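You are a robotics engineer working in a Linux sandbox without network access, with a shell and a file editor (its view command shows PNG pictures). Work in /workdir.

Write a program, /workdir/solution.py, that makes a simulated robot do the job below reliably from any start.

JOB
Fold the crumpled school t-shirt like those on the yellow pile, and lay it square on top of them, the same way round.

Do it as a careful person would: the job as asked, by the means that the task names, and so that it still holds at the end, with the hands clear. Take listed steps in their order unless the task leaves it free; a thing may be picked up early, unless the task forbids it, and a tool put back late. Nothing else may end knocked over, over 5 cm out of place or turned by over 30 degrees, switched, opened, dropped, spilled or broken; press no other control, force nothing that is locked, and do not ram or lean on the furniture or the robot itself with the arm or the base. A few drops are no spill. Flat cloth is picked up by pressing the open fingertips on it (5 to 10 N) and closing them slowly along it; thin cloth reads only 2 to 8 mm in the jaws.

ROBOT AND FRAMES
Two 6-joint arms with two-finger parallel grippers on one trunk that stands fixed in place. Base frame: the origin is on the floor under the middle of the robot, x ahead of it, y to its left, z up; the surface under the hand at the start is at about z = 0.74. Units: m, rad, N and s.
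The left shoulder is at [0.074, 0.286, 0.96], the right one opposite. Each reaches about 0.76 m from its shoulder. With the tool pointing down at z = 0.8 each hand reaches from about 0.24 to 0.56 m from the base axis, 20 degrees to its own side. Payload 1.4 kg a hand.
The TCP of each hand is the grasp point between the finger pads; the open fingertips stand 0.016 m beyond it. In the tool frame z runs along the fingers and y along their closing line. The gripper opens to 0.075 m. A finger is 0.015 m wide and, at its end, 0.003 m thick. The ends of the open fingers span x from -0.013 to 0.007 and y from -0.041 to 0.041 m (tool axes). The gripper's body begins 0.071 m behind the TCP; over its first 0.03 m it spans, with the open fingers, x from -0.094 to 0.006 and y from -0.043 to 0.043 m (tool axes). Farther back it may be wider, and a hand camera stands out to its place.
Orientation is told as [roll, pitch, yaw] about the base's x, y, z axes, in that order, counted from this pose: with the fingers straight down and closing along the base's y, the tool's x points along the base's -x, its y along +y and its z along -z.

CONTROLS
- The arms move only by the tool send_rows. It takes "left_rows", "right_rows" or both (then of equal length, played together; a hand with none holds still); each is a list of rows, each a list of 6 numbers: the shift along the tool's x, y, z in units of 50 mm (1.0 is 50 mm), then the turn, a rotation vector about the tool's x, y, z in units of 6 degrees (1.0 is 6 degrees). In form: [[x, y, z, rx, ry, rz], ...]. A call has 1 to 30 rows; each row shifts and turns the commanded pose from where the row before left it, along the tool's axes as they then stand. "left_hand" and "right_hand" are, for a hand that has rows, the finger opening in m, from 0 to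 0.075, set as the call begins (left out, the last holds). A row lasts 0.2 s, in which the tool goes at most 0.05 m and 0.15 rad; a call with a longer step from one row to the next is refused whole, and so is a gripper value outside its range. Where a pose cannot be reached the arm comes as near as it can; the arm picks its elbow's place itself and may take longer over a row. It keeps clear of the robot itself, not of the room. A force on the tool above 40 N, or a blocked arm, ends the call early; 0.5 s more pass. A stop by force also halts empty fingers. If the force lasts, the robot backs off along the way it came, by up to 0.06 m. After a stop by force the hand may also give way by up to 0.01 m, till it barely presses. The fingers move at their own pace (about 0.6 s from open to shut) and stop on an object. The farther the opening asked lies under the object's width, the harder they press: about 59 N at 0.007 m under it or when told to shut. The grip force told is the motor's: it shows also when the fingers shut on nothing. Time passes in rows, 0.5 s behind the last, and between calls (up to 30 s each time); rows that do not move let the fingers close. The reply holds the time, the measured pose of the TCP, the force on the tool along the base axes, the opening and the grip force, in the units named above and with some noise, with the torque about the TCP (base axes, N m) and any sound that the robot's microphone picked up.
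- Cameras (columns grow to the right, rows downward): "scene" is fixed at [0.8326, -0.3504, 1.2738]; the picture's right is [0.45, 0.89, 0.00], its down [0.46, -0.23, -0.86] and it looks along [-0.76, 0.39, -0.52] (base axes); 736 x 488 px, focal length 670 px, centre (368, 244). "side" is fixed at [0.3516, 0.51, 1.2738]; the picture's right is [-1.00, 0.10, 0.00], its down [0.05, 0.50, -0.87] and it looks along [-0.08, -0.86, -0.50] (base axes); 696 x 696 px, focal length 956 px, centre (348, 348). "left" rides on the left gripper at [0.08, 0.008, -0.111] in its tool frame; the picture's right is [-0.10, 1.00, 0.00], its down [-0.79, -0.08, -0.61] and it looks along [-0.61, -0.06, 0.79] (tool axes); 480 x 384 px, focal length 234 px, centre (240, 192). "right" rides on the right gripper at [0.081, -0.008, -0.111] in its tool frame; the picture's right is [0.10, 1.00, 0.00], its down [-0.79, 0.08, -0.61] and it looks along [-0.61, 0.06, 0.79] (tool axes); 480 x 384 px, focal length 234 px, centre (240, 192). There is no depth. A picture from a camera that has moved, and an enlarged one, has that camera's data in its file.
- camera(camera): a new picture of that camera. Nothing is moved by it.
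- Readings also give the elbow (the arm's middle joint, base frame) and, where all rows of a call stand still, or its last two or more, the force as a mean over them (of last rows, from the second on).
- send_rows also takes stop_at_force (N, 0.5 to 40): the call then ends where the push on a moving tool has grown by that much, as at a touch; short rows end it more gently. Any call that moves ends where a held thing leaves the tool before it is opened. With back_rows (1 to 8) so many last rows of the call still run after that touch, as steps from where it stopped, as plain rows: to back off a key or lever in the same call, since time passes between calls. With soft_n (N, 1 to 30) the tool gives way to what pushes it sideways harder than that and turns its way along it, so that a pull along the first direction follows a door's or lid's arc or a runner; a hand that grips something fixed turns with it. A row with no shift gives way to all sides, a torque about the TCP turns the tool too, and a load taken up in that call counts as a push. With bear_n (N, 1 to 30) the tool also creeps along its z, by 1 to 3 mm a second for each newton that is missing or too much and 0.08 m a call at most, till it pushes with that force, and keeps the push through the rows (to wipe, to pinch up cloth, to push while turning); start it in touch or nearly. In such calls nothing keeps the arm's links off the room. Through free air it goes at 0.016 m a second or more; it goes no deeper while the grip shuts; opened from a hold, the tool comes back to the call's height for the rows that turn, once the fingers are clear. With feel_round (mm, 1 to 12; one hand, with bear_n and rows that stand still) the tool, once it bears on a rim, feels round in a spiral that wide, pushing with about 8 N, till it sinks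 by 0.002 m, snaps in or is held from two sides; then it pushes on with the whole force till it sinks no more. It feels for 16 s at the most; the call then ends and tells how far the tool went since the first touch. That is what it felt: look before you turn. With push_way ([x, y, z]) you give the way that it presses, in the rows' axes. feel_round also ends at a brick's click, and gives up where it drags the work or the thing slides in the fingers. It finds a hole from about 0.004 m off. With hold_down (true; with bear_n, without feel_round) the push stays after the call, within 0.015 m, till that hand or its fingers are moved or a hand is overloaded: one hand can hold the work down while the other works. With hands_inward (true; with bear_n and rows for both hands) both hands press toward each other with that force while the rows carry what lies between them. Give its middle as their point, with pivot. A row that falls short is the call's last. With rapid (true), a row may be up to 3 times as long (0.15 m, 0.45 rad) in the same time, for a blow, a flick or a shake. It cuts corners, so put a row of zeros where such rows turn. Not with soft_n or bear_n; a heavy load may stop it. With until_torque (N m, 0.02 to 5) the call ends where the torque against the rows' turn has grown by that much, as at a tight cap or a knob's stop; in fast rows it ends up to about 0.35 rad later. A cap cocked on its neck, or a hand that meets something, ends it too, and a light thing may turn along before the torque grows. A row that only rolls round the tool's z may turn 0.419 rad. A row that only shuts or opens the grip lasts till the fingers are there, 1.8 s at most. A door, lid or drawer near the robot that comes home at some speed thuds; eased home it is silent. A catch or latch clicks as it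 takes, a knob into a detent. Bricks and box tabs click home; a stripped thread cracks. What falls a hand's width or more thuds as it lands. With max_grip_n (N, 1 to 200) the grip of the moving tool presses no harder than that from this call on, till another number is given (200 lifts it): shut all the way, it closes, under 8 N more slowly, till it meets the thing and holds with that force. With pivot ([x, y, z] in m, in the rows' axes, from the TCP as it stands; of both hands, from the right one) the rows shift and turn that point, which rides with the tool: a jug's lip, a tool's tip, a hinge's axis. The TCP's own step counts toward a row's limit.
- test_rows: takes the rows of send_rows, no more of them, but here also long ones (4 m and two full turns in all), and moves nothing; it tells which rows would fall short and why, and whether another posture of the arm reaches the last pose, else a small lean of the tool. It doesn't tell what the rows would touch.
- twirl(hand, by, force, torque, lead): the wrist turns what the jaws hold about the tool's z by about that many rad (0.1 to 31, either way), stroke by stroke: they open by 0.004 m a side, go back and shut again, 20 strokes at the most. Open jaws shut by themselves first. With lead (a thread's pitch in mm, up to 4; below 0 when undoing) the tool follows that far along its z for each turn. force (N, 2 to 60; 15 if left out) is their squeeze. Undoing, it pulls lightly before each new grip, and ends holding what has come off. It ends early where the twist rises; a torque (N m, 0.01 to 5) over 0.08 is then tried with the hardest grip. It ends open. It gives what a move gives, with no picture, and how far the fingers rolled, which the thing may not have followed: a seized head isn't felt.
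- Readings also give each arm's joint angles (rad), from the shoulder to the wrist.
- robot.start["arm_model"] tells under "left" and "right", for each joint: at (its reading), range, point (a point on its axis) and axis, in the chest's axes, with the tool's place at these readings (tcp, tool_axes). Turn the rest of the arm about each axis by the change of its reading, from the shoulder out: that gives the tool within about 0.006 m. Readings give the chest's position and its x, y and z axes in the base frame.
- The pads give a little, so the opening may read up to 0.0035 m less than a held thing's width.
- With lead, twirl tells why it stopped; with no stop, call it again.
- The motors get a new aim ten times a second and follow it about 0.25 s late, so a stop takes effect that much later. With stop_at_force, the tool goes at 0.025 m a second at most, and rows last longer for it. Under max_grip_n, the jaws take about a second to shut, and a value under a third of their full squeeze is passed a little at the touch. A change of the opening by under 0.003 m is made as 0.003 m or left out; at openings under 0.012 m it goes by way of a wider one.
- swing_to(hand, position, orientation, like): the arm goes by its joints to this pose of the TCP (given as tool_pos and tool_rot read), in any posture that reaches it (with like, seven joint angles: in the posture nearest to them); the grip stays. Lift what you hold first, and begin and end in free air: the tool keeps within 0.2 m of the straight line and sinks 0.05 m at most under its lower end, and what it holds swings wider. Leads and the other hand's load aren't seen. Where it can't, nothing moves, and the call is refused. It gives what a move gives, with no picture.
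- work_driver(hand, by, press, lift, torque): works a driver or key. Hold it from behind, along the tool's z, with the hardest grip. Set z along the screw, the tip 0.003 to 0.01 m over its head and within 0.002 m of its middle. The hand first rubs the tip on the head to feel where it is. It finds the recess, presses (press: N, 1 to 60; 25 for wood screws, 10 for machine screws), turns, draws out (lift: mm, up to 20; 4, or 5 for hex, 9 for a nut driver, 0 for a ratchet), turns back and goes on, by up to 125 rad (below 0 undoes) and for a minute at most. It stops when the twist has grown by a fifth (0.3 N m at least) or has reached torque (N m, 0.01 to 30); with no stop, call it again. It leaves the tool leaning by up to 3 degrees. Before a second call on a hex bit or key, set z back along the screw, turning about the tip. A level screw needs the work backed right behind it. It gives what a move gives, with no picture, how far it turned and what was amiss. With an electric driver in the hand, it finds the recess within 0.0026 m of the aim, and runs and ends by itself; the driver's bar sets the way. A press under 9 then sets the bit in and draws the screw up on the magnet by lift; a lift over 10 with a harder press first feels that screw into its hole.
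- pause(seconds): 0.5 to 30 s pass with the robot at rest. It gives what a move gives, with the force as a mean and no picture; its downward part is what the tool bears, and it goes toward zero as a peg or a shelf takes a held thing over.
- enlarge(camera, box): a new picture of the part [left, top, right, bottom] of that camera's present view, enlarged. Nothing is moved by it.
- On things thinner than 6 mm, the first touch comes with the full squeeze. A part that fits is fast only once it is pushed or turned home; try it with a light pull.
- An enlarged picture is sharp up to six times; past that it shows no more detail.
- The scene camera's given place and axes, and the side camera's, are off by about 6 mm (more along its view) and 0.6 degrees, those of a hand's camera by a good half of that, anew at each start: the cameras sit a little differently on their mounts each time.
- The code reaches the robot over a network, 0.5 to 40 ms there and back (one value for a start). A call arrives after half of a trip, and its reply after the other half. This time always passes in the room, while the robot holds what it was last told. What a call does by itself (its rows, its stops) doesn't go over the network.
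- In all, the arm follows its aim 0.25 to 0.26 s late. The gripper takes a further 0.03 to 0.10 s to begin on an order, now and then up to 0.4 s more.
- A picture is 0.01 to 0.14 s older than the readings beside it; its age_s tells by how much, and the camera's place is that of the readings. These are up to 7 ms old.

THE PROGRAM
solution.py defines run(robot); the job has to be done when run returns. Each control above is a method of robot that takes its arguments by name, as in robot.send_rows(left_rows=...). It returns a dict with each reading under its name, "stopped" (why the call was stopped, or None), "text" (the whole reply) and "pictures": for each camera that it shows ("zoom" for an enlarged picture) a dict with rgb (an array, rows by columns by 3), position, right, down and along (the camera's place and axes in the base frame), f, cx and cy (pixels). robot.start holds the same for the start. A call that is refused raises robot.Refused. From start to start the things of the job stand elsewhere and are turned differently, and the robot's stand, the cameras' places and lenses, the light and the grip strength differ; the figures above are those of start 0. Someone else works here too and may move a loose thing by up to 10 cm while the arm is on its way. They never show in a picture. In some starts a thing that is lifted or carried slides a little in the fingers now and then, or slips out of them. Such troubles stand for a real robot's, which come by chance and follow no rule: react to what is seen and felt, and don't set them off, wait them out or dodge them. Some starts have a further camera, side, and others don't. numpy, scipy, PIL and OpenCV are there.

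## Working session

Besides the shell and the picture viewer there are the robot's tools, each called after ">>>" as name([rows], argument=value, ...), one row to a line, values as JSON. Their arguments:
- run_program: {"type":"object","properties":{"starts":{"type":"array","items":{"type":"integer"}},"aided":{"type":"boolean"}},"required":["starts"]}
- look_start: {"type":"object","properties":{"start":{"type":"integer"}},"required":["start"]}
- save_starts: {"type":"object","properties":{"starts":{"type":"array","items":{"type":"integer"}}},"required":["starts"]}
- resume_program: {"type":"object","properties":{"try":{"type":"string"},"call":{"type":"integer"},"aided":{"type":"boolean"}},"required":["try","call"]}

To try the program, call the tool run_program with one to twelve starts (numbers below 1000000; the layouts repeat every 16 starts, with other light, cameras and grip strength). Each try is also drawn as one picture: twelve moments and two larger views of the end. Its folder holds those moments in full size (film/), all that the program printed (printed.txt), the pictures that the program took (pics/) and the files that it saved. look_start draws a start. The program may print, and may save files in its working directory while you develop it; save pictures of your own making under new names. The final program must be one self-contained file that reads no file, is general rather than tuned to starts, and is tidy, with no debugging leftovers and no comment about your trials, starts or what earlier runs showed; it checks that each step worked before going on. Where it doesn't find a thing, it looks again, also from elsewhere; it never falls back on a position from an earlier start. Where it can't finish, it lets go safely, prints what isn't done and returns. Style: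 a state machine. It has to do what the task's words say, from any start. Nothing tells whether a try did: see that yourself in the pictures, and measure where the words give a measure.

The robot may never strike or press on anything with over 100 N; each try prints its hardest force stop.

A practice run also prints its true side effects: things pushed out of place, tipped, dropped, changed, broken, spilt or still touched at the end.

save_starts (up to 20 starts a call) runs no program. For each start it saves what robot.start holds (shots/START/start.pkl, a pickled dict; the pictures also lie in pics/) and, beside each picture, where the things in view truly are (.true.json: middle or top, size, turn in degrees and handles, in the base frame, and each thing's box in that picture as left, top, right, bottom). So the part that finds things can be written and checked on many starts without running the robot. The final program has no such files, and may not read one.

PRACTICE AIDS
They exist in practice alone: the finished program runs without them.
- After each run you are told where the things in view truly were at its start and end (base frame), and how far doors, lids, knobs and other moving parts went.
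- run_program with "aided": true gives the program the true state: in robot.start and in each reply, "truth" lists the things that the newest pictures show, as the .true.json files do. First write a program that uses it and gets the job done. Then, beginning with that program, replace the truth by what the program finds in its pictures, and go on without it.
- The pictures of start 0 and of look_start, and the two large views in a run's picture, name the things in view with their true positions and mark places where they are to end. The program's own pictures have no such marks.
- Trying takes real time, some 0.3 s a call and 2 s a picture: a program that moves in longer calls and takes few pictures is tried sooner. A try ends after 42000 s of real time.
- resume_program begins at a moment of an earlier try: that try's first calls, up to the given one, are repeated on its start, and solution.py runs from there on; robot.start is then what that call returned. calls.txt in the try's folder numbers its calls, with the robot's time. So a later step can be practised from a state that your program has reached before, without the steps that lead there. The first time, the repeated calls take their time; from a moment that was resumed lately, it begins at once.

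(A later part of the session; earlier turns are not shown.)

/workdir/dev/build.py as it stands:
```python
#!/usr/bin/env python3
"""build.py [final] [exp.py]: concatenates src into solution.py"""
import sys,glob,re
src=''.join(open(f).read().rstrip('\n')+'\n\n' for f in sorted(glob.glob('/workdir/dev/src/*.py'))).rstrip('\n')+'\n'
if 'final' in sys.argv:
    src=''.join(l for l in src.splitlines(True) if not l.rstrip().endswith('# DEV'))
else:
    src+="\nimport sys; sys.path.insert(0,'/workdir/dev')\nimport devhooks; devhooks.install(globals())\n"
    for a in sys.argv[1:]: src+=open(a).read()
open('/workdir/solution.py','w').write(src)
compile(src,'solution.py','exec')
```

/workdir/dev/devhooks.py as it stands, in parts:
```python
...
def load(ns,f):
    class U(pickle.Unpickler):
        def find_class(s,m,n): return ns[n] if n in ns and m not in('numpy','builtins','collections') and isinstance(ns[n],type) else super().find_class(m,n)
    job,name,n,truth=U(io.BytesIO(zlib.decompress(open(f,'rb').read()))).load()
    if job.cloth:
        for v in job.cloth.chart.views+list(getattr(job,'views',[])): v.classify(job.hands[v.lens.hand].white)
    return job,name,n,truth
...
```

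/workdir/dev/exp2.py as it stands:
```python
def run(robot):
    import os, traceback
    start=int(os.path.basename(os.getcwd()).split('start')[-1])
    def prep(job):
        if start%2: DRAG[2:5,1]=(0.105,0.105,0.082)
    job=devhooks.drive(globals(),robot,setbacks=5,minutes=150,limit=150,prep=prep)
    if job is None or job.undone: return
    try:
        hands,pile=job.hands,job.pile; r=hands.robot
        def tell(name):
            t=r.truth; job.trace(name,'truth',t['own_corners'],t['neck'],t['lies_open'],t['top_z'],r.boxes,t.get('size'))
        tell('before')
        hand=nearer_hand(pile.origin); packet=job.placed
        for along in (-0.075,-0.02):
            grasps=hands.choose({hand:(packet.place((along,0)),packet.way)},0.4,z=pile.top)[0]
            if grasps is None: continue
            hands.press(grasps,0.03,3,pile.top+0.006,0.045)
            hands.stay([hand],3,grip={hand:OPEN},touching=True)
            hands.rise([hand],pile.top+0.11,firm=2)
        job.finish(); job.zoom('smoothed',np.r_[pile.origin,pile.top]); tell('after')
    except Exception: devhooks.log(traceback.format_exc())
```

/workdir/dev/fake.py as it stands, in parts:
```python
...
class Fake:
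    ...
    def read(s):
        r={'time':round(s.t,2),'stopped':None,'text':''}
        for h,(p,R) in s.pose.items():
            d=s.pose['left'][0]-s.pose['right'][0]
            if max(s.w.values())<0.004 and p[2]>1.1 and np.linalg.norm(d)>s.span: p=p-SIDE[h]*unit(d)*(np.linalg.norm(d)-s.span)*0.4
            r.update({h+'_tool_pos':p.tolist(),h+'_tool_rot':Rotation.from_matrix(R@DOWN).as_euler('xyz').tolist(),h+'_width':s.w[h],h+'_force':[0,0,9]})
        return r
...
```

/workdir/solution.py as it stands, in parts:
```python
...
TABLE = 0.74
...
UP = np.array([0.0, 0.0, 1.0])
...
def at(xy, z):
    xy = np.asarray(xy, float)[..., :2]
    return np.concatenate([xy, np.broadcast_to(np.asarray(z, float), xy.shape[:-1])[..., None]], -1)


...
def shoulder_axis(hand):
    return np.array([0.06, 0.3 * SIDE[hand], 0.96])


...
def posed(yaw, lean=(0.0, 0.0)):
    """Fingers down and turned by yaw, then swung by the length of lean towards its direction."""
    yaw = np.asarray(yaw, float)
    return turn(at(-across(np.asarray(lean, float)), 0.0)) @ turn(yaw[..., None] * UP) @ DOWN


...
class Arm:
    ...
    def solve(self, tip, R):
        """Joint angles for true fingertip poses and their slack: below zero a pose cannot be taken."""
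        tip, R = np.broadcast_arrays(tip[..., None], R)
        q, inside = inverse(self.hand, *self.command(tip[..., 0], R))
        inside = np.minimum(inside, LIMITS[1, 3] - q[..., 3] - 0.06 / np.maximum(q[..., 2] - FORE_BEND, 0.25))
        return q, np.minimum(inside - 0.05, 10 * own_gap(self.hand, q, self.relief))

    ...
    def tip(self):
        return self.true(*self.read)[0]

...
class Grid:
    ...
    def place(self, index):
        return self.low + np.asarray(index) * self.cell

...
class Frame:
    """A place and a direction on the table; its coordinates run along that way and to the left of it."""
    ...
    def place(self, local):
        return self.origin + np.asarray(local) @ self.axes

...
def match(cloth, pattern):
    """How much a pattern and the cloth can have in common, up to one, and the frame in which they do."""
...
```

```bash
cd /workdir && python dev/build.py dev/exp2.py && cp solution.py /tmp/devsol.py && cp dev/final_v10.py solution.py && cat > /tmp/slack.py <<'EOF'
import sys,glob,re; sys.path.insert(0,'/workdir/dev')
ns={'__name__':'solution'}; exec(compile(open('/tmp/devsol.py').read(),'s','exec'),ns); globals().update({k:v for k,v in ns.items() if k!='__name__'})
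def nums(s): return [float(x) for x in re.findall(r'-?\d+\.?\d*(?:e-?\d+)?',s)]
for s in (85,81,90,92,108,86):
    d=f'/workdir/runs/036_start{s}'; job=devhooks.load(ns,sorted(glob.glob(d+'/state_*_stack.z'))[0])[0]
    L=open(d+'/log.txt').read().split('\n')
    for i,l in enumerate(L):
        if '] shove' in l and ' 13 [' in l:
            hand=l.split('shove ')[1].split()[0]; v=nums(l.split('shove')[1]); arm=job.hands[hand]
            pk=nums([x for x in L[:i] if re.match(r'\[\d+ .*?\] packet \[',x)][-1].split('packet')[1]); t0=at(Frame(pk[:2],pk[2:4]).place(v[8:10]),TABLE)
            o=[]
            for tip,(yaw,*lean) in ((t0+0.07*UP,v[2:5]),(t0,v[2:5]),(np.array(v[10:13]),v[5:8])):
                q,sl=arm.solve(tip,posed(yaw,np.array(lean))); o.append('r%.3f q%s slack %.2f'%(np.linalg.norm(tip[:2]-shoulder_axis(hand)[:2]),np.round(q[1:],2),sl))
            print(s,l[:5],hand[0],' | '.join(o),'STOP' if any('stopped' in x for x in L[i+1:i+7]) else '')
EOF
python /tmp/slack.py
```

```text
85 [140  r r0.465 q[ 0.88  1.15  0.99 -0.03 -0.73] slack 0.43 | r0.465 q[ 0.98  1.25  0.79 -0.03 -0.73] slack 0.50 | r0.713 q[ 1.44  0.55  0.21 -0.28  0.22] slack 0.01 
85 [152  r r0.669 q[ 1.12  0.83  0.36 -0.05  0.01] slack 0.17 | r0.669 q[ 1.23  0.9   0.18 -0.05  0.01] slack 0.23 | r0.698 q[ 1.31  0.81  0.08 -0.3   0.24] slack 0.10 
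85 [162  r r0.687 q[ 1.26  0.62  0.41 -0.5   0.46] slack 0.04 | r0.687 q[ 1.36  0.69  0.24 -0.5   0.46] slack 0.08 | r0.659 q[ 1.35  0.69  0.39 -0.67  0.73] slack 0.08 STOP
85 [187  r r0.699 q[ 1.26  0.63  0.34 -0.38  0.32] slack 0.05 | r0.699 q[ 1.37  0.69  0.17 -0.38  0.32] slack 0.08 | r0.645 q[ 1.28  0.78  0.41 -0.61  0.74] slack 0.14 
85 [200  r r0.703 q[ 1.29  0.56  0.38 -0.37  0.32] slack 0.01 | r0.703 q[ 1.4   0.63  0.2  -0.37  0.32] slack 0.05 | r0.656 q[ 1.29  0.78  0.35 -0.55  0.63] slack 0.14 STOP
81 [163  r r0.564 q[ 1.28  0.53  1.13  0.7  -1.22] slack 0.00 | r0.564 q[ 1.35  0.66  0.92  0.7  -1.22] slack 0.06 | r0.649 q[ 1.38  0.66  0.48 -0.36  0.32] slack 0.06 
81 [173  r r0.646 q[ 1.15  0.86  0.44 -0.   -0.08] slack 0.20 | r0.646 q[ 1.27  0.9   0.28 -0.   -0.08] slack 0.10 | r0.657 q[ 1.33  0.77  0.34 -0.01 -0.07] slack 0.10 
90 [149  r r0.443 q[ 0.84  1.25  1.05  0.01 -1.2 ] slack 0.37 | r0.443 q[ 0.95  1.34  0.86  0.01 -1.2 ] slack 0.43 | r0.669 q[ 1.35  0.72  0.31  0.07 -0.09] slack 0.10 
90 [159  r r0.609 q[ 1.14  0.75  0.72 -0.14  0.22] slack 0.11 | r0.609 q[ 1.23  0.85  0.52 -0.14  0.22] slack 0.19 | r0.661 q[ 1.3   0.84  0.25 -0.04  0.02] slack 0.11 
92 [121  l r0.422 q[ 0.6   1.86  0.57 -0.48 -1.92] slack 0.09 | r0.422 q[ 0.79  1.89  0.35 -0.48 -1.92] slack 0.09 | r0.645 q[ 1.32  0.78  0.37 -0.35  0.34] slack 0.10 
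92 [130  l r0.568 q[ 1.16  0.67  0.96  0.14 -0.4 ] slack 0.07 | r0.568 q[ 1.23  0.81  0.74  0.14 -0.4 ] slack 0.16 | r0.651 q[ 1.28  0.86  0.26 -0.08  0.04] slack 0.10 
92 [139  r r0.666 q[ 1.17  0.8   0.38 -0.04  0.03] slack 0.15 | r0.666 q[ 1.29  0.85  0.21 -0.04  0.03] slack 0.12 | r0.628 q[ 1.26  0.81  0.46 -0.26  0.36] slack 0.16 
92 [149  r r0.663 q[ 1.16  0.83  0.36 -0.05  0.04] slack 0.17 | r0.663 q[ 1.27  0.88  0.2  -0.05  0.04] slack 0.12 | r0.638 q[ 1.31  0.71  0.49 -0.21  0.29] slack 0.09 
92 [374  l r0.541 q[ 1.13  0.72  1.1   0.34 -1.01] slack 0.10 | r0.541 q[ 1.2   0.86  0.89  0.34 -1.01] slack 0.20 | r0.662 q[ 1.35  0.72  0.33 -0.02 -0.02] slack 0.10 
108 [154  l r0.499 q[ 1.1   0.75  1.25  0.11 -1.06] slack 0.12 | r0.499 q[ 1.17  0.89  1.04  0.11 -1.06] slack 0.22 | r0.659 q[ 1.33  0.77  0.3   0.02 -0.06] slack 0.10 
108 [163  r r0.673 q[ 1.22  0.69  0.43 -0.06  0.05] slack 0.08 | r0.673 q[ 1.33  0.76  0.26 -0.06  0.05] slack 0.12 | r0.635 q[ 1.29  0.76  0.48 -0.22  0.3 ] slack 0.12 
108 [173  r r0.666 q[ 1.17  0.8   0.38 -0.05  0.04] slack 0.15 | r0.666 q[ 1.28  0.85  0.21 -0.05  0.04] slack 0.12 | r0.630 q[ 1.25  0.84  0.43 -0.21  0.29] slack 0.18 
86 [171  r r0.515 q[0.88 1.21 0.9  0.21 1.9 ] slack 0.10 | r0.515 q[1.   1.29 0.71 0.21 1.9 ] slack 0.10 | r0.620 q[ 1.3   0.76  0.58  0.67 -0.96] slack 0.12 
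86 [182  r r0.600 q[ 1.14  0.71  0.81 -0.25  0.49] slack 0.09 | r0.600 q[ 1.21  0.84  0.6  -0.25  0.49] slack 0.18 | r0.634 q[ 1.29  0.72  0.53 -0.17  0.25] slack 0.10 
```

```bash
cd /workdir; ls dev dev/src; wc -l dev/src/*; cat dev/exp2.py; cat dev/build.py
```

```text
dev:
__pycache__
big.py
bot.py
build.py
cal.py
cal_fit.pkl
cal_sets.pkl
calfit.py
devhooks.py
drag.py
drag2.py
dry.py
dry2.py
dry3.py
dryall.sh
ed.py
ends.py
exp1.py
exp2.py
exp3.py
exp4.py
exp5.py
exp_cal.py
fake.py
filmends.py
final_v10.py
final_v11a.py
hems.py
kin.py
last.py
lasts.py
lays.py
layshow.py
lg.sh
maps.py
off.py
rects.py
replay.py
rollmap.py
rows.py
rp2.py
seq.py
show.py
spreads.py
src
src_v1
src_v10
src_v11a
src_v2
src_v3
src_v4
src_v5
src_v6
src_v7
src_v7b
src_v8
src_v9
src_v9b
steps.py
stockfeat.py
strips.py
tex.py
util.py

dev/src:
00_head.py
10_arm.py
20_sight.py
25_scene.py
30_move.py
40_shirt.py
50_job.py
     7 dev/src/00_head.py
   311 dev/src/10_arm.py
   254 dev/src/20_sight.py
   237 dev/src/25_scene.py
   422 dev/src/30_move.py
   129 dev/src/40_shirt.py
   611 dev/src/50_job.py
  1971 total
def run(robot):
    import os, traceback
    start=int(os.path.basename(os.getcwd()).split('start')[-1])
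    def prep(job):
        if start%2: DRAG[2:5,1]=(0.105,0.105,0.082)
    job=devhooks.drive(globals(),robot,setbacks=5,minutes=150,limit=150,prep=prep)
    if job is None or job.undone: return
    try:
        hands,pile=job.hands,job.pile; r=hands.robot
        def tell(name):
            t=r.truth; job.trace(name,'truth',t['own_corners'],t['neck'],t['lies_open'],t['top_z'],r.boxes,t.get('size'))
        tell('before')
        hand=nearer_hand(pile.origin); packet=job.placed
        for along in (-0.075,-0.02):
            grasps=hands.choose({hand:(packet.place((along,0)),packet.way)},0.4,z=pile.top)[0]
            if grasps is None: continue
            hands.press(grasps,0.03,3,pile.top+0.006,0.045)
            hands.stay([hand],3,grip={hand:OPEN},touching=True)
            hands.rise([hand],pile.top+0.11,firm=2)
        job.finish(); job.zoom('smoothed',np.r_[pile.origin,pile.top]); tell('after')
    except Exception: devhooks.log(traceback.format_exc())
#!/usr/bin/env python3
"""build.py [final] [exp.py]: concatenates src into solution.py"""
import sys,glob,re
src=''.join(open(f).read().rstrip('\n')+'\n\n' for f in sorted(glob.glob('/workdir/dev/src/*.py'))).rstrip('\n')+'\n'
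if 'final' in sys.argv:
    src=''.join(l for l in src.splitlines(True) if not l.rstrip().endswith('# DEV'))
else:
    src+="\nimport sys; sys.path.insert(0,'/workdir/dev')\nimport devhooks; devhooks.install(globals())\n"
    for a in sys.argv[1:]: src+=open(a).read()
open('/workdir/solution.py','w').write(src)
compile(src,'solution.py','exec')
```

```bash
cd /workdir; sed -n 1,420p dev/src/50_job*
```

```text
# ---------------------------------------------------------------- the job

# Postures for the first look round: radius, outward swing, height, lean and spin of the tool.
SURVEY = [(0.20, -35, 1.02, 0, 0), (0.30, -35, 0.98, 0, 60), (0.25, -25, 1.08, 20, 0), (0.42, -10, 0.95, 0, -80),
          (0.42, 20, 0.90, 25, 0), (0.33, 40, 0.98, 0, 0), (0.22, 35, 1.02, 0, 0)]
# How far from the hem the hands hold the crease of a side, and how much farther out it lies there: the lower half is
# folded narrower, so that it stays hidden beneath the upper.
CREASE, TAPER = np.array([0.025, 0.375]), np.array([-0.007, 0.004])
# Ways of the fingertips as (distance, height). Any two corners: from the middle of the place where the shirt is to lie.
CORNER_LAY = np.array([(-0.2, 0.48), (-0.2, 0.39), (-0.14, 0.31), (0.16, 0.08), (0.2, 0.04), (0.2, 0.03)])
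# The hem: towards the collar, from where the hem is to lie.
HEM_LAY = np.array([(0.41, 0.49), (0.40, 0.42), (0.37, 0.36), (0.07, 0.08), (0.01, 0.04)])
# The creases of the sides: outwards, from where the first is to lie and from where the second is pinched.
FIRST_TUCK = np.array([(-0.37, 0.38), (-0.345, 0.32), (-0.14, 0.13), (-0.075, 0.05), (-0.035, 0.027), (0.0, 0.018)])
SECOND_TUCK = np.array([(-0.02, 0.03), (-0.075, 0.11), (-0.15, 0.168), (-0.118, 0.155), (-0.09, 0.095), (-0.075, 0.045),
                        (-0.045, 0.026), (-0.015, 0.018)])
# The middle crease: towards the collar, from where it is pinched.
ROLL = np.array([(0.015, 0.035), (0.07, 0.1), (0.13, 0.124), (0.05, 0.124), (-0.05, 0.115), (-0.125, 0.09),
                 (-0.165, 0.05), (-0.19, 0.022)])
ROLL_TILT = 0.4
# The packet's fold on its way onto the pile: share of the way, height over the pile, the swerve that swings a packet
# from off a corner into line, share of the tool's turn, and its tilt.
DRAG = np.array([(-0.05, 0.005, 0, 0, 0), (-0.03, 0.055, 0, 0, 0), (0.25, 0.085, 0.06, 0, 0),
                 (0.5, 0.085, 0.125, 0.2, 0.1), (0.72, 0.072, 0.1, 0.6, 0.2), (0.88, 0.04, 0.05, 0.9, 0.5),
                 (1, 0.018, 0, 1, 0.6)])
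# The job is given up after so many seconds of the robot's time or the computer's, or after so many steps.
ROBOT_TIME, REAL_TIME, STEP_LIMIT = 1000, 22500, 150


def crease_routes(profile, side, offset, upper):
    """Routes for both ends of a side's crease in the shirt's frame, with the upper hand at the shoulder."""
    return {hand: np.insert((np.array(profile, float) + (out, 0)) * (side, 1), 0, along, 1)
            for hand, along, out in zip((OTHER[upper], upper), CREASE, offset + TAPER)}


def part(routes, first, last=None):
    return {hand: route[first:last] for hand, route in routes.items()}


def leans_of(grasps):
    return {hand: yaw_and_lean(R)[1] for hand, (_, R) in grasps.items()}


def least_cost(choice):
    return choice[1]


class Job:
    """The state machine: each state is a method that returns the next one, or None at the end."""

    def __init__(self, robot):
        self.hands = Hands(robot)
        self.table = self.free = self.things = self.room = self.pile = None
        self.views = self.cloth = self.frame = self.packet = self.badge = self.ends = self.corners = None
        self.lead, self.side, self.lay_sign, self.span, self.by_hem = 'left', 1, 1, 0.0, False
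        self.folds, self.tries, self.stacking, self.offsets = 0, collections.Counter(), False, []
        self.undone = 'the shirt is not folded'

    def attempt(self, name, most):
        """Count a try of a step; whether it may still be made before the shirt is shaken out anew."""
        self.tries[name] += 1
        return self.tries[name] <= most

    def pinch(self, grasps, **options):
        self.hands.pinch(grasps, self.cloth.centre, **options)

    # ---- looking

    def survey(self):
        """Look all round, fit the arms' errors, and find the table, the pile and the shirt."""
        hands, views = self.hands, []
        for radius, swing, height, lean, spin in SURVEY + np.array([0, 10, 0, 0, 0]) * self.tries['survey']:
            goals = {}
            for hand, side in SIDE.items():
                out = heading(np.radians(swing * side))
                R = posed(np.radians((swing + spin) * side), out * np.radians(lean))
                goals[hand] = inverse(hand, at(shoulder_axis(hand)[:2] + radius * out, height), R)[0]
            hands.travel(goals, hold=2)
            views += map(hands.view, SIDE)
        for hand, arm in hands.arms.items():
            own = [view for view in views if view.lens.hand == hand]
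            arm.white = table_white(own)
            for view in own:
                view.classify(arm.white)
        hands.bundle = Bundle(hands.arms, views)
        self.table, bare = find_table(views, hands.bundle.agreed)
        self.free, self.things = find_room(self.table, bare, Map(views, ROOM).cloth)
        self.pile = find_pile(views, self.table)
        for blob in cloth_patches(views, self.table):
            if self.pile is None:
                points = spread_over(ROOM, grown(blob, 15))
                self.pile = find_pile(views + hands.look(points, [nearer_hand(points.mean(0))], least=3), self.table)
        if self.pile is None:
            raise Setback('no pile is in sight')
        self.see_pile()
        self.trace('flat site', round(self.flat_site(0.3)[0], 2))  # DEV
        if self.flat_site(0.3)[0] > 1.8:
            self.room = None
            raise Setback('too little of the table is in reach of both hands')
        self.cloth = self.shirt_in(views, ROOM)
        self.keep('survey', self.cloth.chart, lines=[(self.pile.corners(), (255, 0, 0)), (ROOM.outline(self.room > 0), (0, 0, 255))])  # DEV
        self.see_shirt(points_in(self.cloth.outline))
        return self.take_stock

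    def view_pile(self):
        points = at(points_in(self.pile.corners(), 0.06), self.pile.top)
        return self.hands.look(points, [nearer_hand(self.pile.origin)], least=3)

    def note_pile(self, views):
        """Take over the pile's place from these views; whether they show it well, and about where it was."""
        old = self.pile
        new = find_stack(views, at(old.place(old.badge), old.top))
        self.trace('pile', *((new.origin, new.way, new.top, new.length, new.width, new.badge, new.fullness) if new else ()))  # DEV
        whole = new is not None and new.fullness > 0.93 and old.width - 0.02 < new.width < new.length < COLLAR[0] / 1.6
        if whole:
            self.pile = new
        self.room = depth_in(self.free & ~ROOM.fill(self.pile.corners(0.035)), ROOM)
        relief = np.where(ROOM.fill(self.pile.corners(0.02)), self.pile.top, TABLE)
        relief[grown(self.things, 10) & ~ROOM.fill(self.pile.corners(0.2))] = TABLE + 0.11
        for arm in self.hands.arms.values():
            arm.relief = relief
        return whole and np.abs(new.corners() - old.corners()).max() < 0.04

    def see_pile(self):
        """Measure the pile from near by, and once more if it is not where it was."""
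        if not self.note_pile(self.view_pile()):
            self.note_pile(self.view_pile())

    def shirt_in(self, views, grid):
        """The largest patch of cloth on the table beside the pile."""
        self.views, views = views, list(map(copy.copy, views))
        for view in views:
            view.clear = view.clear & ~view.cover([self.pile.block(TABLE, 0.008)])
        chart = Map(views, grid)
        chart.cloth &= ROOM.sample(self.table, grid.xy) > 0.5
        blobs = chart.blobs()
        if not blobs:
            raise Setback('the shirt is not where it was')
        return Cloth(chart, blobs[0])

    def see_shirt(self, expected, hands=tuple(SIDE), least=1):
        """Look at the points where the shirt should be, and then at whatever of its outline is still unseen."""
        grid = around(expected.mean(0), max(0.42, np.ptp(expected, axis=0).max() / 2 + 0.1))
        views = self.hands.look(expected, hands, least=least)
        self.cloth = self.shirt_in(views, grid)
        for _ in range(2):
            unseen = grown(self.cloth.mask, 4) & ~self.cloth.chart.seen & ~grid.fill(self.pile.corners(0.04))
            if unseen.sum() < 30 or any(arm.holding for arm in self.hands.arms.values()):
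                break
            views += self.hands.look(spread_over(grid, grown(unseen, 12), 40), hands, rounds=1)
            self.cloth = self.shirt_in(views, grid)

    def see_packet(self, frame):
        """Look at the packet from at least two sides, with the hands that are near it."""
        hands = [hand for hand in SIDE if np.linalg.norm(frame.origin - shoulder_axis(hand)[:2]) < 0.75] or list(SIDE)
        self.see_shirt(points_in(frame.place(box((-0.12, 0.12), (-0.1, 0.1)))), hands, 2)

    def take_stock(self):
        """Tell from the shirt's shape how far the work has got, and choose the next step."""
        cloth, pile = self.cloth, self.pile
        badge = cloth.badge(0.012 if self.folds > 1 else 0.004)
        if self.folds > 1 and badge is not None:
            self.packet = packet = Packet(cloth.grid, cloth.mask, badge, TABLE + 0.02)
            self.trace('packet', packet.origin, packet.way, np.array([packet.length, packet.width, packet.fullness, packet.overhang]), packet.badge, badge[2])  # DEV
            self.keep('packet', cloth.chart, [badge], cloth.mask, [(packet.corners(), (255, 0, 0))])  # DEV
            neat = packet.fullness > 0.94 and packet.overhang < 0.022 and abs(packet.badge[1]) < 0.017
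            if neat and abs(packet.width - pile.width - 0.005) < 0.027:
                if self.folds > 2 and abs(packet.length - pile.length - 0.008) < 0.027:
                    return self.stage
                if abs(packet.length - COLLAR[0]) < 0.035 and self.attempt('roll', 3):
                    return self.roll
        if self.folds and badge is not None:
            halves = [match(cloth, HALF_FOLDED * (1, side)) + (side,) for side in (1, -1)]
            fit, self.frame, self.side = max(halves, key=rating)
            self.trace('half', round(fit, 3), self.side, self.frame.origin, self.frame.way, self.frame.local(badge))  # DEV
            if fit > 0.91 and self.attempt('second side', 3):
                return self.second_side
        fit, self.frame = match(cloth, FLAT)
        body_fit, body = match(cloth, BODY)
        self.trace('stock', round(fit, 3), round(body_fit, 3), self.frame.origin, self.frame.way, badge is not None and self.frame.local(badge))  # DEV
        self.keep('stock', cloth.chart, [], cloth.mask, [(self.frame.place(FLAT), (0, 255, 0)), (body.place(BODY), (255, 0, 0))])  # DEV
        if fit > max(body_fit, 0.89 if self.folds else 0.8):
            return self.judge_lay(fit, badge is not None)
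        if self.folds:
            return self.take_tip
        if self.by_hem and body_fit > 0.78 and self.attempt('hem', 5):
            self.frame = settle(self.frame, cloth, RIM[RIM[:, 0] > 0.1])[0]
            return self.turn_over if badge is None else self.take_sleeves
        held = [] if self.ends is None else cloth.held_corners(self.ends)
        body, misses = settle(body, cloth, RIM[LOWER])
        self.frame = body if body_fit > 0.7 and np.percentile(np.abs(misses), 80) < 0.011 else cloth.find_hem(held)
        if self.frame is not None and self.attempt('hem', 5):
            return self.take_hem
        twisted = cloth.area < 0.056
        self.corners = held if twisted else held and cloth.likely_sleeves(held)
        if not (self.corners and self.attempt('corners', 4)):
            return self.take_tip
        return self.take_corner if twisted else self.take_corners

    def judge_lay(self, fit, face_up):
        """The next step for a shirt that lies about flat: to fold it, to turn it over, or to lay one end anew."""
        self.frame, misses = settle(self.frame, self.cloth, RIM)
        top, hem = (np.percentile(np.abs(misses[end]), 80) for end in (~LOWER, LOWER))
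        self.trace('lay', self.frame.origin, self.frame.way, np.array([top, hem]), (misses[::3] * 1000).round())  # DEV
        allowed = 0.014 + 0.003 * self.tries['hem']
        if face_up and max(top, hem) < allowed and fit > 0.85 and self.attempt('first side', 3):
            return self.first_side
        if not self.attempt('hem', 5):
            return self.take_tip
        if top < 0.03 and not face_up:
            return self.turn_over
        return self.take_sleeves if hem > top and self.by_hem else self.take_hem

    # ---- opening the shirt out

    def trail_site(self, lead):
        """The effort, frame and route for drawing the shirt out behind one hand."""
        route, ends = [(-0.22, 0, 0.56), (-0.1, 0, 0.47), (0.27, 0, 0.2)], [(-0.2, 0, 0), (-0.05, 0, 0)]
        plan = {lead: route + ends, OTHER[lead]: ends}
        sites = find_sites(self.room, box((-0.2, 0.3), (-0.08, 0.08)),
                           lambda place: sum(strain(*item).sum(1) for item in place(plan).items()),
                           SIDE[lead] * np.radians(np.arange(-30, 151, 15)))
        sites = [(cost + 0.03 * (bearing(site.way) - SIDE[lead]) ** 2, site) for cost, site in sites]
        effort, site = min(sites, key=rating)
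        return effort, site, site.above(route)

    def pinch_one(self, places):
        """Pinch one of these places of the outline with one hand, which then leads: a pointed one, easy to draw out."""
        cloth, options = self.cloth, []
        for hand in SIDE:
            effort = self.trail_site(hand)[0]
            for index in places:
                grasps, cost = self.hands.choose({hand: cloth.grip_at(index, 0.025)})
                options.append((effort + cloth.bluntness[index] + 0.05 * cost, hand, grasps))
        _, self.lead, grasps = min(options, key=rating)
        self.pinch(grasps)

    def take_tip(self):
        """Pinch up the most pointed place of the outline."""
        self.pinch_one(np.r_[np.argsort(self.cloth.bluntness)[:150:6], 0:len(self.cloth.outline):40])
        return self.start_afresh

    def start_afresh(self):
        """Forget all progress: the shirt is in one hand, by any place."""
        self.folds, self.lay_sign, self.ends, self.stacking = 0, 1, None, False
        self.undone = 'the shirt is not folded'
        self.tries.clear()
        return self.trail

    def trail(self):
        """Let the shirt hang from one hand and draw it out on the table, so that its lowest corner lies free."""
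        hands, lead = self.hands, self.lead
        site, route = self.trail_site(lead)[1:]
        here = hands[lead].tip
        lift = [at(here, max(here[2], TABLE + 0.25)), at((here + route[0]) / 2, TABLE + 0.5)]
        hands.carry({lead: [*lift, *route]}, firm=0)
        self.see_shirt(points_in(site.place(box((-0.24, 0.08), (-0.08, 0.08)))), [OTHER[lead]])
        corner = self.cloth.grip_at(self.cloth.tip_towards(-site.way))
        self.trace('trail', lead, site.origin, site.way, 'tip', site.local(corner[0]))  # DEV
        self.keep('trail', self.cloth.chart, [corner[0]], self.cloth.mask)  # DEV
        self.tries['trail'] += 1
        grasps = hands.choose({OTHER[lead]: corner})[0]
        if self.tries['trail'] > 1 and grasps:
            self.pinch(grasps)
            return self.try_span
        hands.let_go([lead])
        self.pinch(hands.choose({lead: corner})[0])
        return self.trail

    def try_span(self):
        """Hold the shirt up taut: if the hands are not far apart they have no opposite corners, and one lets go."""
        if self.hold_taut() > 0.405 or self.tries['trail'] > 2:
            return self.lay_down
        self.hands.let_go([OTHER[self.lead]], OPEN)
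        self.hands.stand_aside([OTHER[self.lead]])
        return self.trail

    def spread_site(self, span):
        """The frame and routes for laying the shirt down from two corners so far apart."""
        plan, hem = abreast(CORNER_LAY, self.lay_sign * span), abreast([(-0.14, 0)], self.lay_sign * 0.3)
        footprint = np.array([(0.21, span / 2), (0.24, 0), (0.21, -span / 2), (0, -0.19), (-0.17, -0.16),
                              (-0.17, 0.16), (0, 0.19)])
        site = find_sites(self.room, footprint, lambda place: route_strain(place(plan)) + route_strain(place(hem)),
                          uncrossed(plan))[0][1]
        return site, site.routes(plan)

    def hold_taut(self):
        """Lift the shirt with both hands and draw them apart; returns the length of cloth between them."""
        hands = self.hands
        apart = np.clip(np.linalg.norm(hands['left'].tip - hands['right'].tip), 0.25, 0.43)
        hands.hang({hand: route[0] for hand, route in
                    self.spread_site(0.48)[0].routes(abreast([(-0.17, 0.48)], self.lay_sign * apart)).items()})
        self.span = hands.stretch(0.52) - 0.012
        self.trace('taut', round(self.span, 3))  # DEV
        return self.span

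    def spread(self):
        """Hold the shirt up taut by two corners; if they are as close as those of the hem, lay it as by those."""
        self.side = self.lay_sign
        return self.lay_flat if self.hold_taut() < 2 * HEM[1] + 0.005 else self.lay_down

    def lay_down(self):
        """Draw the shirt down on the table from both hands, with its lowest part trailing."""
        site, routes = self.spread_site(self.span)
        self.trace('spread', round(self.span, 3), site.origin, site.way)  # DEV
        self.hands.carry(routes, firm=0.05)
        return self.leave(routes, site.place(box((-0.2, 0.24), (-self.span / 2 - 0.03, self.span / 2 + 0.03))), False)

    def leave(self, routes, outline, by_hem):
        """Let go at the ends of the routes, and look at the shirt where it should lie."""
        self.ends, self.lay_sign, self.by_hem = np.array([route[-1, :2] for route in routes.values()]), 1, by_hem
        self.hands.let_go(list(SIDE))
        self.see_shirt(points_in(outline))
        return self.take_stock

    def take_corner(self):
        """Pinch one of the corners alone, so that the shirt untwists as it hangs."""
        self.ends, self.tries['trail'] = None, 1
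        self.pinch_one(self.corners)
        return self.trail

    def corner_grasps(self, corners, liking=0.0):
        """The best grasps for two places of the outline, farther in if need be; and 1 or -1 for their order."""
        options = []
        for side, depth in itertools.product((1, -1), (0.018, 0.04)):
            grips = [self.cloth.grip_at(corner, depth) for corner in corners[::side]]
            grasps, cost = self.hands.choose(dict(zip(SIDE, grips)))
            options.append((cost + 500 * depth - liking * side, grasps, side))
        self.trace('corners', [round(o[0], 1) for o in options])  # DEV
        return min(options, key=rating)[1:]

    def take_corners(self):
        """Pinch the two corners that are most likely the sleeves; if they cannot be had together, the first alone."""
        grasps = self.corner_grasps(self.corners)[0]
        if grasps is None:
            self.corners = self.corners[:1]
            return self.take_corner
        self.ends = None
        self.pinch(grasps)
        return self.spread

    def take_pair(self, corner, outwards):
        """Pinch a corner of the pattern and its mirror image; returns the side of the shirt that the left hand has."""
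        frame = self.frame
        corners = [self.cloth.tip_towards(outwards * mirror @ frame.axes, frame.place(corner * mirror), 0.06)
                   for mirror in np.array([(1, 1), (1, -1)])]
        grasps, side = self.corner_grasps(corners, 3 * frame.way[0])
        self.ends, self.folds = None, 0
        self.pinch(grasps)
        self.span = np.linalg.norm(grasps['left'][0] - grasps['right'][0])
        return side

    def take_sleeves(self):
        """Pinch both sleeves, to lay the shirt down with the same face up."""
        self.lay_sign = self.take_pair(SLEEVE, (0.3, 1))
        return self.spread

    def turn_over(self):
        """Pinch both sleeves, to lay the shirt down the other way, with the other face up."""
        self.lay_sign = -self.take_pair(SLEEVE, (0.3, 1))
        return self.spread

    def take_hem(self):
        """Pinch both corners of the hem."""
        self.side = self.take_pair(HEM, (-1, 1))
        return self.lay_flat

    def flat_site(self, span):
        """The effort, frame and routes for laying the shirt down from its hem, such that a crease will be in reach."""
        plan = abreast(HEM_LAY, span)
        creases = [crease_routes([(0, 0)], side, 0.09, upper) for side in (1, -1) for upper in SIDE]

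        def effort(place):
            return route_strain(place(plan)) + np.min([crease_strain(place(ends)) for ends in creases], 0)

        cost, site = find_sites(self.room, SHIRT, effort, uncrossed(plan))[0]
        return cost, site, site.routes(plan)

    def lay_flat(self):
        """Hold the shirt up by its hem, and draw it down with the collar trailing."""
        hands = self.hands
        self.frame, routes = self.flat_site(self.side * min(self.span, 0.3))[1:]
        self.trace('lay site', self.frame.origin, self.frame.way)  # DEV
        hands.hang({hand: route[0] for hand, route in routes.items()})
        hands.carry(part(routes, 1), firm=0.5, step=0.04, tilts=np.outer([0, 0, 0.3, 0.5], self.frame.way))
        return self.leave(routes, self.frame.place(SHIRT), True)

    # ---- folding

    def crease_grasps(self, frame, ends, along, **plans):
        """Grasps and their cost for both ends of a crease that runs along a way, with the fingers closing across it."""
        return self.hands.choose({hand: (frame.place(end[0, :2]), along) for hand, end in ends.items()}, 0.25, **plans)

    def middle_crease(self, frame, along, half):
        """The better grasps for rolling the crease across a strip, their cost, and the side that the left hand has."""
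        onwards = [(at(ROLL[index, 0] * frame.way, ROLL[index, 1]), tilt * frame.way)
                   for index, tilt in ((2, 0), (-1, ROLL_TILT))]
        options = []
        for side in (1, -1):
            ends = abreast([(along, 0)], 2 * half * side)
            options.append(self.crease_grasps(frame, ends, across(frame.way), onwards=onwards) + (side,))
        return min(options, key=least_cost)

    def strip_sites(self, side, upper):
        """Costs and frames for laying the first crease, such that the other two will be in reach."""
        half, fold = self.pile.width / 2, COLLAR[0] - self.pile.length
        plan = crease_routes(np.r_[FIRST_TUCK, [(0.04, 0.08)]], side, half, upper)

        def effort(place):
            second = [crease_strain(place(crease_routes([(0, 0)], -side, half, hand))) for hand in SIDE]
            middle = [crease_strain(place(abreast([(fold, 0)], span)), [0.05])
                      + route_strain(place(abreast([(fold + ROLL[-1, 0] - 0.07, 0.1)], span)))
                      for span in (-0.156, 0.156)]
            return route_strain(place(plan)) + np.min(second, 0) + np.min(middle, 0)

        sites = []
        for cost, site in find_sites(self.room, HALF_FOLDED[::5] * (1, -side), effort, uncrossed(plan))[:7]:
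            second = min(self.crease_grasps(site, crease_routes([(0, 0)], -side, half, hand), site.way)[1]
                         for hand in SIDE)
```

```bash
cd /workdir; sed -n 420,611p dev/src/50_job*
```

```text
                         for hand in SIDE)
            middle = self.middle_crease(site, fold, half - 0.014)[1]
            sites.append((3 * cost + min(second, 20) + min(middle, 20) + 0.3 * abs(site.angle_to(self.pile)), site))
        return sorted(sites, key=rating)

    def first_side(self):
        """Hang the shirt from the crease of one side, and lay it down with that side beneath."""
        hands, frame, half, options = self.hands, self.frame, self.pile.width / 2, []
        for side, upper in itertools.product((1, -1), SIDE):
            ends = crease_routes([(-0.003, 0)], side, half, upper)
            if SIDE[upper] * frame.way[1] > -0.3 and self.crease_grasps(frame, ends, frame.way)[1] < 12:
                for effort, site in self.strip_sites(side, upper)[:2]:
                    routes = site.routes(crease_routes(FIRST_TUCK, side, half, upper))
                    grasps, cost = self.crease_grasps(frame, ends, frame.way, turning=frame.angle_to(site),
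                                                      goals={hand: route[-1] for hand, route in routes.items()})
                    steep = sum(max(np.linalg.norm(lean) - 0.5, 0) for lean in leans_of(grasps or {}).values())
                    options.append((cost + effort + 15 * steep, side, site, routes, grasps))
        self.trace('first', [(round(o[0], 1), o[1], o[2].origin, round(np.degrees(bearing(o[2].way)))) for o in options])  # DEV
        if not options:
            return self.take_hem
        _, side, site, routes, grasps = min(options, key=rating)
        self.trace('  grasps', grasps and [(h, g[0], np.r_[yaw_and_lean(g[1])]) for h, g in grasps.items()])  # DEV
        self.pinch(grasps, least=0.0023)
        self.folds, self.ends = 1, None
        hands.hang({hand: route[0] for hand, route in routes.items()})
        hands.lay_crease(part(routes, 1), side * across(site.way))
        self.see_shirt(points_in(site.place(HALF_FOLDED * (1, -side))))
        return self.take_stock

    def second_side(self):
        """Pinch the other crease, lift it till its side hangs, and lay it back with that side beneath."""
        hands, side, wanted = self.hands, self.side, self.pile.width - 0.002
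        frame = settle(self.frame, self.cloth, (RIM * (1, side))[RIM[:, 1] > -0.06])[0]
        edge = frame.local(self.cloth.outline) * (1, -side)
        edge = edge[(edge[:, 0] > 0.07) & (edge[:, 0] < 0.37) & (edge[:, 1] > 0)]
        first = np.polyval(np.polyfit(*edge.T, 1), CREASE)
        widths = np.clip(2 * (first - TAPER)[1], wanted, wanted + 0.008) + 2 * TAPER
        ends = np.c_[CREASE, side * (widths - 0.008 - first)]
        self.trace('second', frame.origin, frame.way, first, ends[:, 1])  # DEV
        self.keep('first', self.cloth.chart, frame.place(ends), self.cloth.mask, [(frame.place(SHIRT), (0, 255, 0))])  # DEV
        grasps = min((self.crease_grasps(frame, dict(zip(order, ends[:, None])), frame.way)
                      for order in itertools.permutations(SIDE)), key=least_cost)[0]
        self.trace('tuck', grasps and [(h, g[0], np.r_[yaw_and_lean(g[1])]) for h, g in grasps.items()])  # DEV
        self.pinch(grasps)
        self.folds, out = 2, side * across(frame.way)
        routes = {hand: at(spot + SECOND_TUCK[:, :1] * out, TABLE + SECOND_TUCK[:, 1])
                  for hand, (spot, _) in grasps.items()}
        hands.carry(part(routes, 0, 3), firm=2, step=0.045)
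        hands.lay_crease(part(routes, 3), out)
        self.see_shirt(points_in(frame.place(box((0, COLLAR[0]), (-0.1, 0.1)))))
        return self.take_stock

    def roll(self):
        """Pinch the middle crease, and draw it low over the hem, so that the lower half rolls beneath the upper."""
        hands, strip = self.hands, self.packet
        length, half = self.pile.length + 0.008, strip.width / 2 - 0.016
        crease = strip.moved((strip.length / 2 - length, 0))
        grasps, _, side = self.middle_crease(crease, 0, half)
        self.trace('roll', grasps and [(h, g[0], np.r_[yaw_and_lean(g[1])]) for h, g in grasps.items()])  # DEV
        self.pinch(grasps, opening=0.045, top=0.04)
        self.folds, routes = 3, crease.routes(abreast(ROLL, side * (2 * half + 0.004)))
        leans = leans_of(grasps)
        hands.carry(part(routes, 0, 5), firm=6, leans=leans, step=0.045)
        hands.lay_crease(part(routes, 5), -strip.way, ROLL_TILT, leans)
        self.see_pile()
        self.see_packet(crease.moved((ROLL[-1, 0] + length / 2, 0)))
        return self.take_stock

    # ---- stacking

    def stage(self):
        """Slide the packet round the pile until it lies in its berth."""
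        self.undone = 'the folded shirt is not on the pile'
        badge = at(self.pile.place(self.pile.badge), self.pile.top)
        seen = find_badge(self.views, badge, 0.12)
        if seen is not None and np.linalg.norm((seen - badge)[:2]) > 0.025:
            self.see_pile()
        berth, allowed = find_berth(self.pile, self.packet), 0.012 + 0.005 * self.tries['stage']
        along, sideways = berth.local(self.packet.origin)
        in_line = abs(sideways) < allowed and abs(berth.angle_to(self.packet)) < 6 * allowed
        if in_line and -0.002 - 0.4 * allowed < along < 0.05:
            return self.stack if self.attempt('stack', 3) else self.take_tip
        if not self.attempt('stage', 7):
            return self.take_tip
        self.see_packet(self.hands.shove(way_round(self.pile, self.packet, berth), TABLE, 7))
        return self.take_stock

    def stack(self):
        """Take the packet by the middle of its fold, and draw it up onto the pile."""
        hands, packet, pile = self.hands, self.packet, self.pile
        hand, (shares, heights, swerves, turns, tilts) = nearer_hand(pile.origin), DRAG.T
        spot, goal = packet.place((0.004 - packet.length / 2, 0)), pile.place((0.01 - packet.length / 2, 0))
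        way = np.c_[shares * np.linalg.norm(goal - spot), swerves * pile.angle_to(find_berth(pile, packet))]
        route = at(Frame(spot, goal - spot).place(way), pile.top + heights)
        swing = packet.angle_to(pile)
        grasps = hands.choose({hand: (spot, across(packet.way))}, 0.5, {hand: route[-1]}, swing)[0]
        self.trace('stack', hand, grasps and np.r_[yaw_and_lean(grasps[hand][1])], spot, goal)  # DEV
        self.pinch(grasps, top=0.04)
        self.stacking, self.offsets = True, []
        # Close to the robot's shelf there is room for the nearly shut fingers, but only upright.
        gaps = shelf_distance(route[:, :2])
        tilts, firm = np.minimum(tilts, np.maximum(12 * (gaps - 0.035), -0.3)), 4 if gaps.min() > 0.07 else None
        hands.carry({hand: route}, turns * swing, np.outer(tilts, pile.way), firm, leans_of(grasps), step=0.032)
        hands.stay([hand], grip={hand: 0.025}, touching=True)
        hands.rise([hand], pile.top + 0.11, firm=firm)
        return self.square_up

    def square_up(self):
        """See how the packet lies on the pile; slide it square if it is not, and take it off again if it is spoilt."""
        views = self.view_pile()
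        self.badge = find_badge(views, at(self.pile.place(self.packet.badge), self.pile.top + 0.015), 0.12)
        if self.badge is None or self.badge[2] < self.pile.top + 0.008:
            if self.attempt('look', 1):
                return self.square_up
            self.stacking = False
            raise Setback('the shirt does not show on the pile')
        pile, packet, missed = locate_on_pile(views, self.pile, self.packet, self.badge)
        shift, askew = packet.local(pile.place((0.002, 0))), packet.angle_to(pile)
        error = np.linalg.norm(shift) + 0.11 * abs(askew)
        self.offsets.append(np.r_[shift, 0.11 * askew])
        self.placed = packet  # DEV
        self.trace('on pile', self.badge, 'pile', pile.origin, round(self.pile.angle_to(pile), 3), 'shift', shift, round(askew, 3), round(error, 3), 'missed', round(missed, 3))  # DEV
        self.keep('stacked', Map(views, around(pile.origin, 0.24), pile.top + 0.008), lines=[(pile.corners(), (255, 0, 0)), (packet.corners(), (0, 0, 255))])  # DEV
        if error > 0.012 + 0.003 * self.tries['square'] and missed < 0.25 and self.attempt('square', 4):
            overshot = any(before @ after < 0 for before, after in zip(self.offsets, self.offsets[1:]))
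            shift, askew = (0.8 * shift, 0.8 * askew) if overshot else beyond(shift, askew)
            frames = [packet.moved(share * shift, share * askew) for share in np.linspace(0, 1, 4)]
            self.hands.shove(frames, pile.top + 0.006, 3.5, 0.035)
            return self.square_up
        if error > 0.03 or missed > 0.16:
            self.undone = 'the shirt does not lie neatly on the pile'
            return self.take_back
        self.undone = None
        return None

    def take_back(self):
        """Pinch the spoilt packet at its badge, to lift it off the pile."""
        self.lead, spot = nearer_hand(self.badge), self.badge[:2]
        grasps = self.hands.choose({self.lead: (spot, self.pile.way)}, 2.0, z=self.pile.top)[0]
        self.hands.pinch(grasps, self.pile.origin, top=0.05, z=self.pile.top + 0.006)
        self.hands.rise([self.lead], TABLE + 0.36)
        return self.start_afresh

    # ---- when something goes wrong

    def recover(self):
        """After a setback: go on with the shirt as it hangs from one hand, or let it go and look for it anew."""
        hands = self.hands
        hanging = [hand for hand, arm in hands.arms.items() if arm.holding and arm.tip[2] > TABLE + 0.22]
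        if hanging:
            self.lead = hanging[0]
            hands.let_go([OTHER[self.lead]], OPEN)
            return self.start_afresh
        hands.let_go(list(SIDE), OPEN)
        if self.room is None:
            return self.survey if self.attempt('survey', 2) else None
        if self.stacking:
            return self.square_up
        self.see_pile()
        self.see_shirt(spread_over(ROOM, self.table & (np.linalg.norm(ROOM.xy, axis=-1) < 0.85)))
        self.see_shirt(points_in(self.cloth.outline))
        return self.take_stock

    def finish(self):
        """Lower whatever is still held, and leave the hands open and clear of everything."""
        hands, low = self.hands, TABLE + 0.13
        hanging = {hand: at(arm.tip, low) for hand, arm in hands.arms.items() if arm.holding and arm.tip[2] > low}
        try:
            if hanging:
                hands.carry(hanging, firm=0)
        finally:
            hands.let_go([hand for hand, arm in hands.arms.items() if arm.width < 0.02], OPEN)
            hands.stand_aside(list(SIDE))


def run(robot):
    job, began = Job(robot), time.time()
    state = job.survey
    for _ in range(STEP_LIMIT):
        spent = max(job.hands.time / ROBOT_TIME, (time.time() - began) / REAL_TIME)
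        if state is None or spent > (1.0 if job.folds else 0.85):
            break
        try:
            state = state()
        except (Setback, ValueError, IndexError, TypeError, cv2.error) as setback:
            print('setback:', setback)
            state = job.recover
    try:
        job.finish()
    except Setback as setback:
        print('setback:', setback)
    print('not done: ' + job.undone if job.undone else 'the shirt lies folded on the pile')
```

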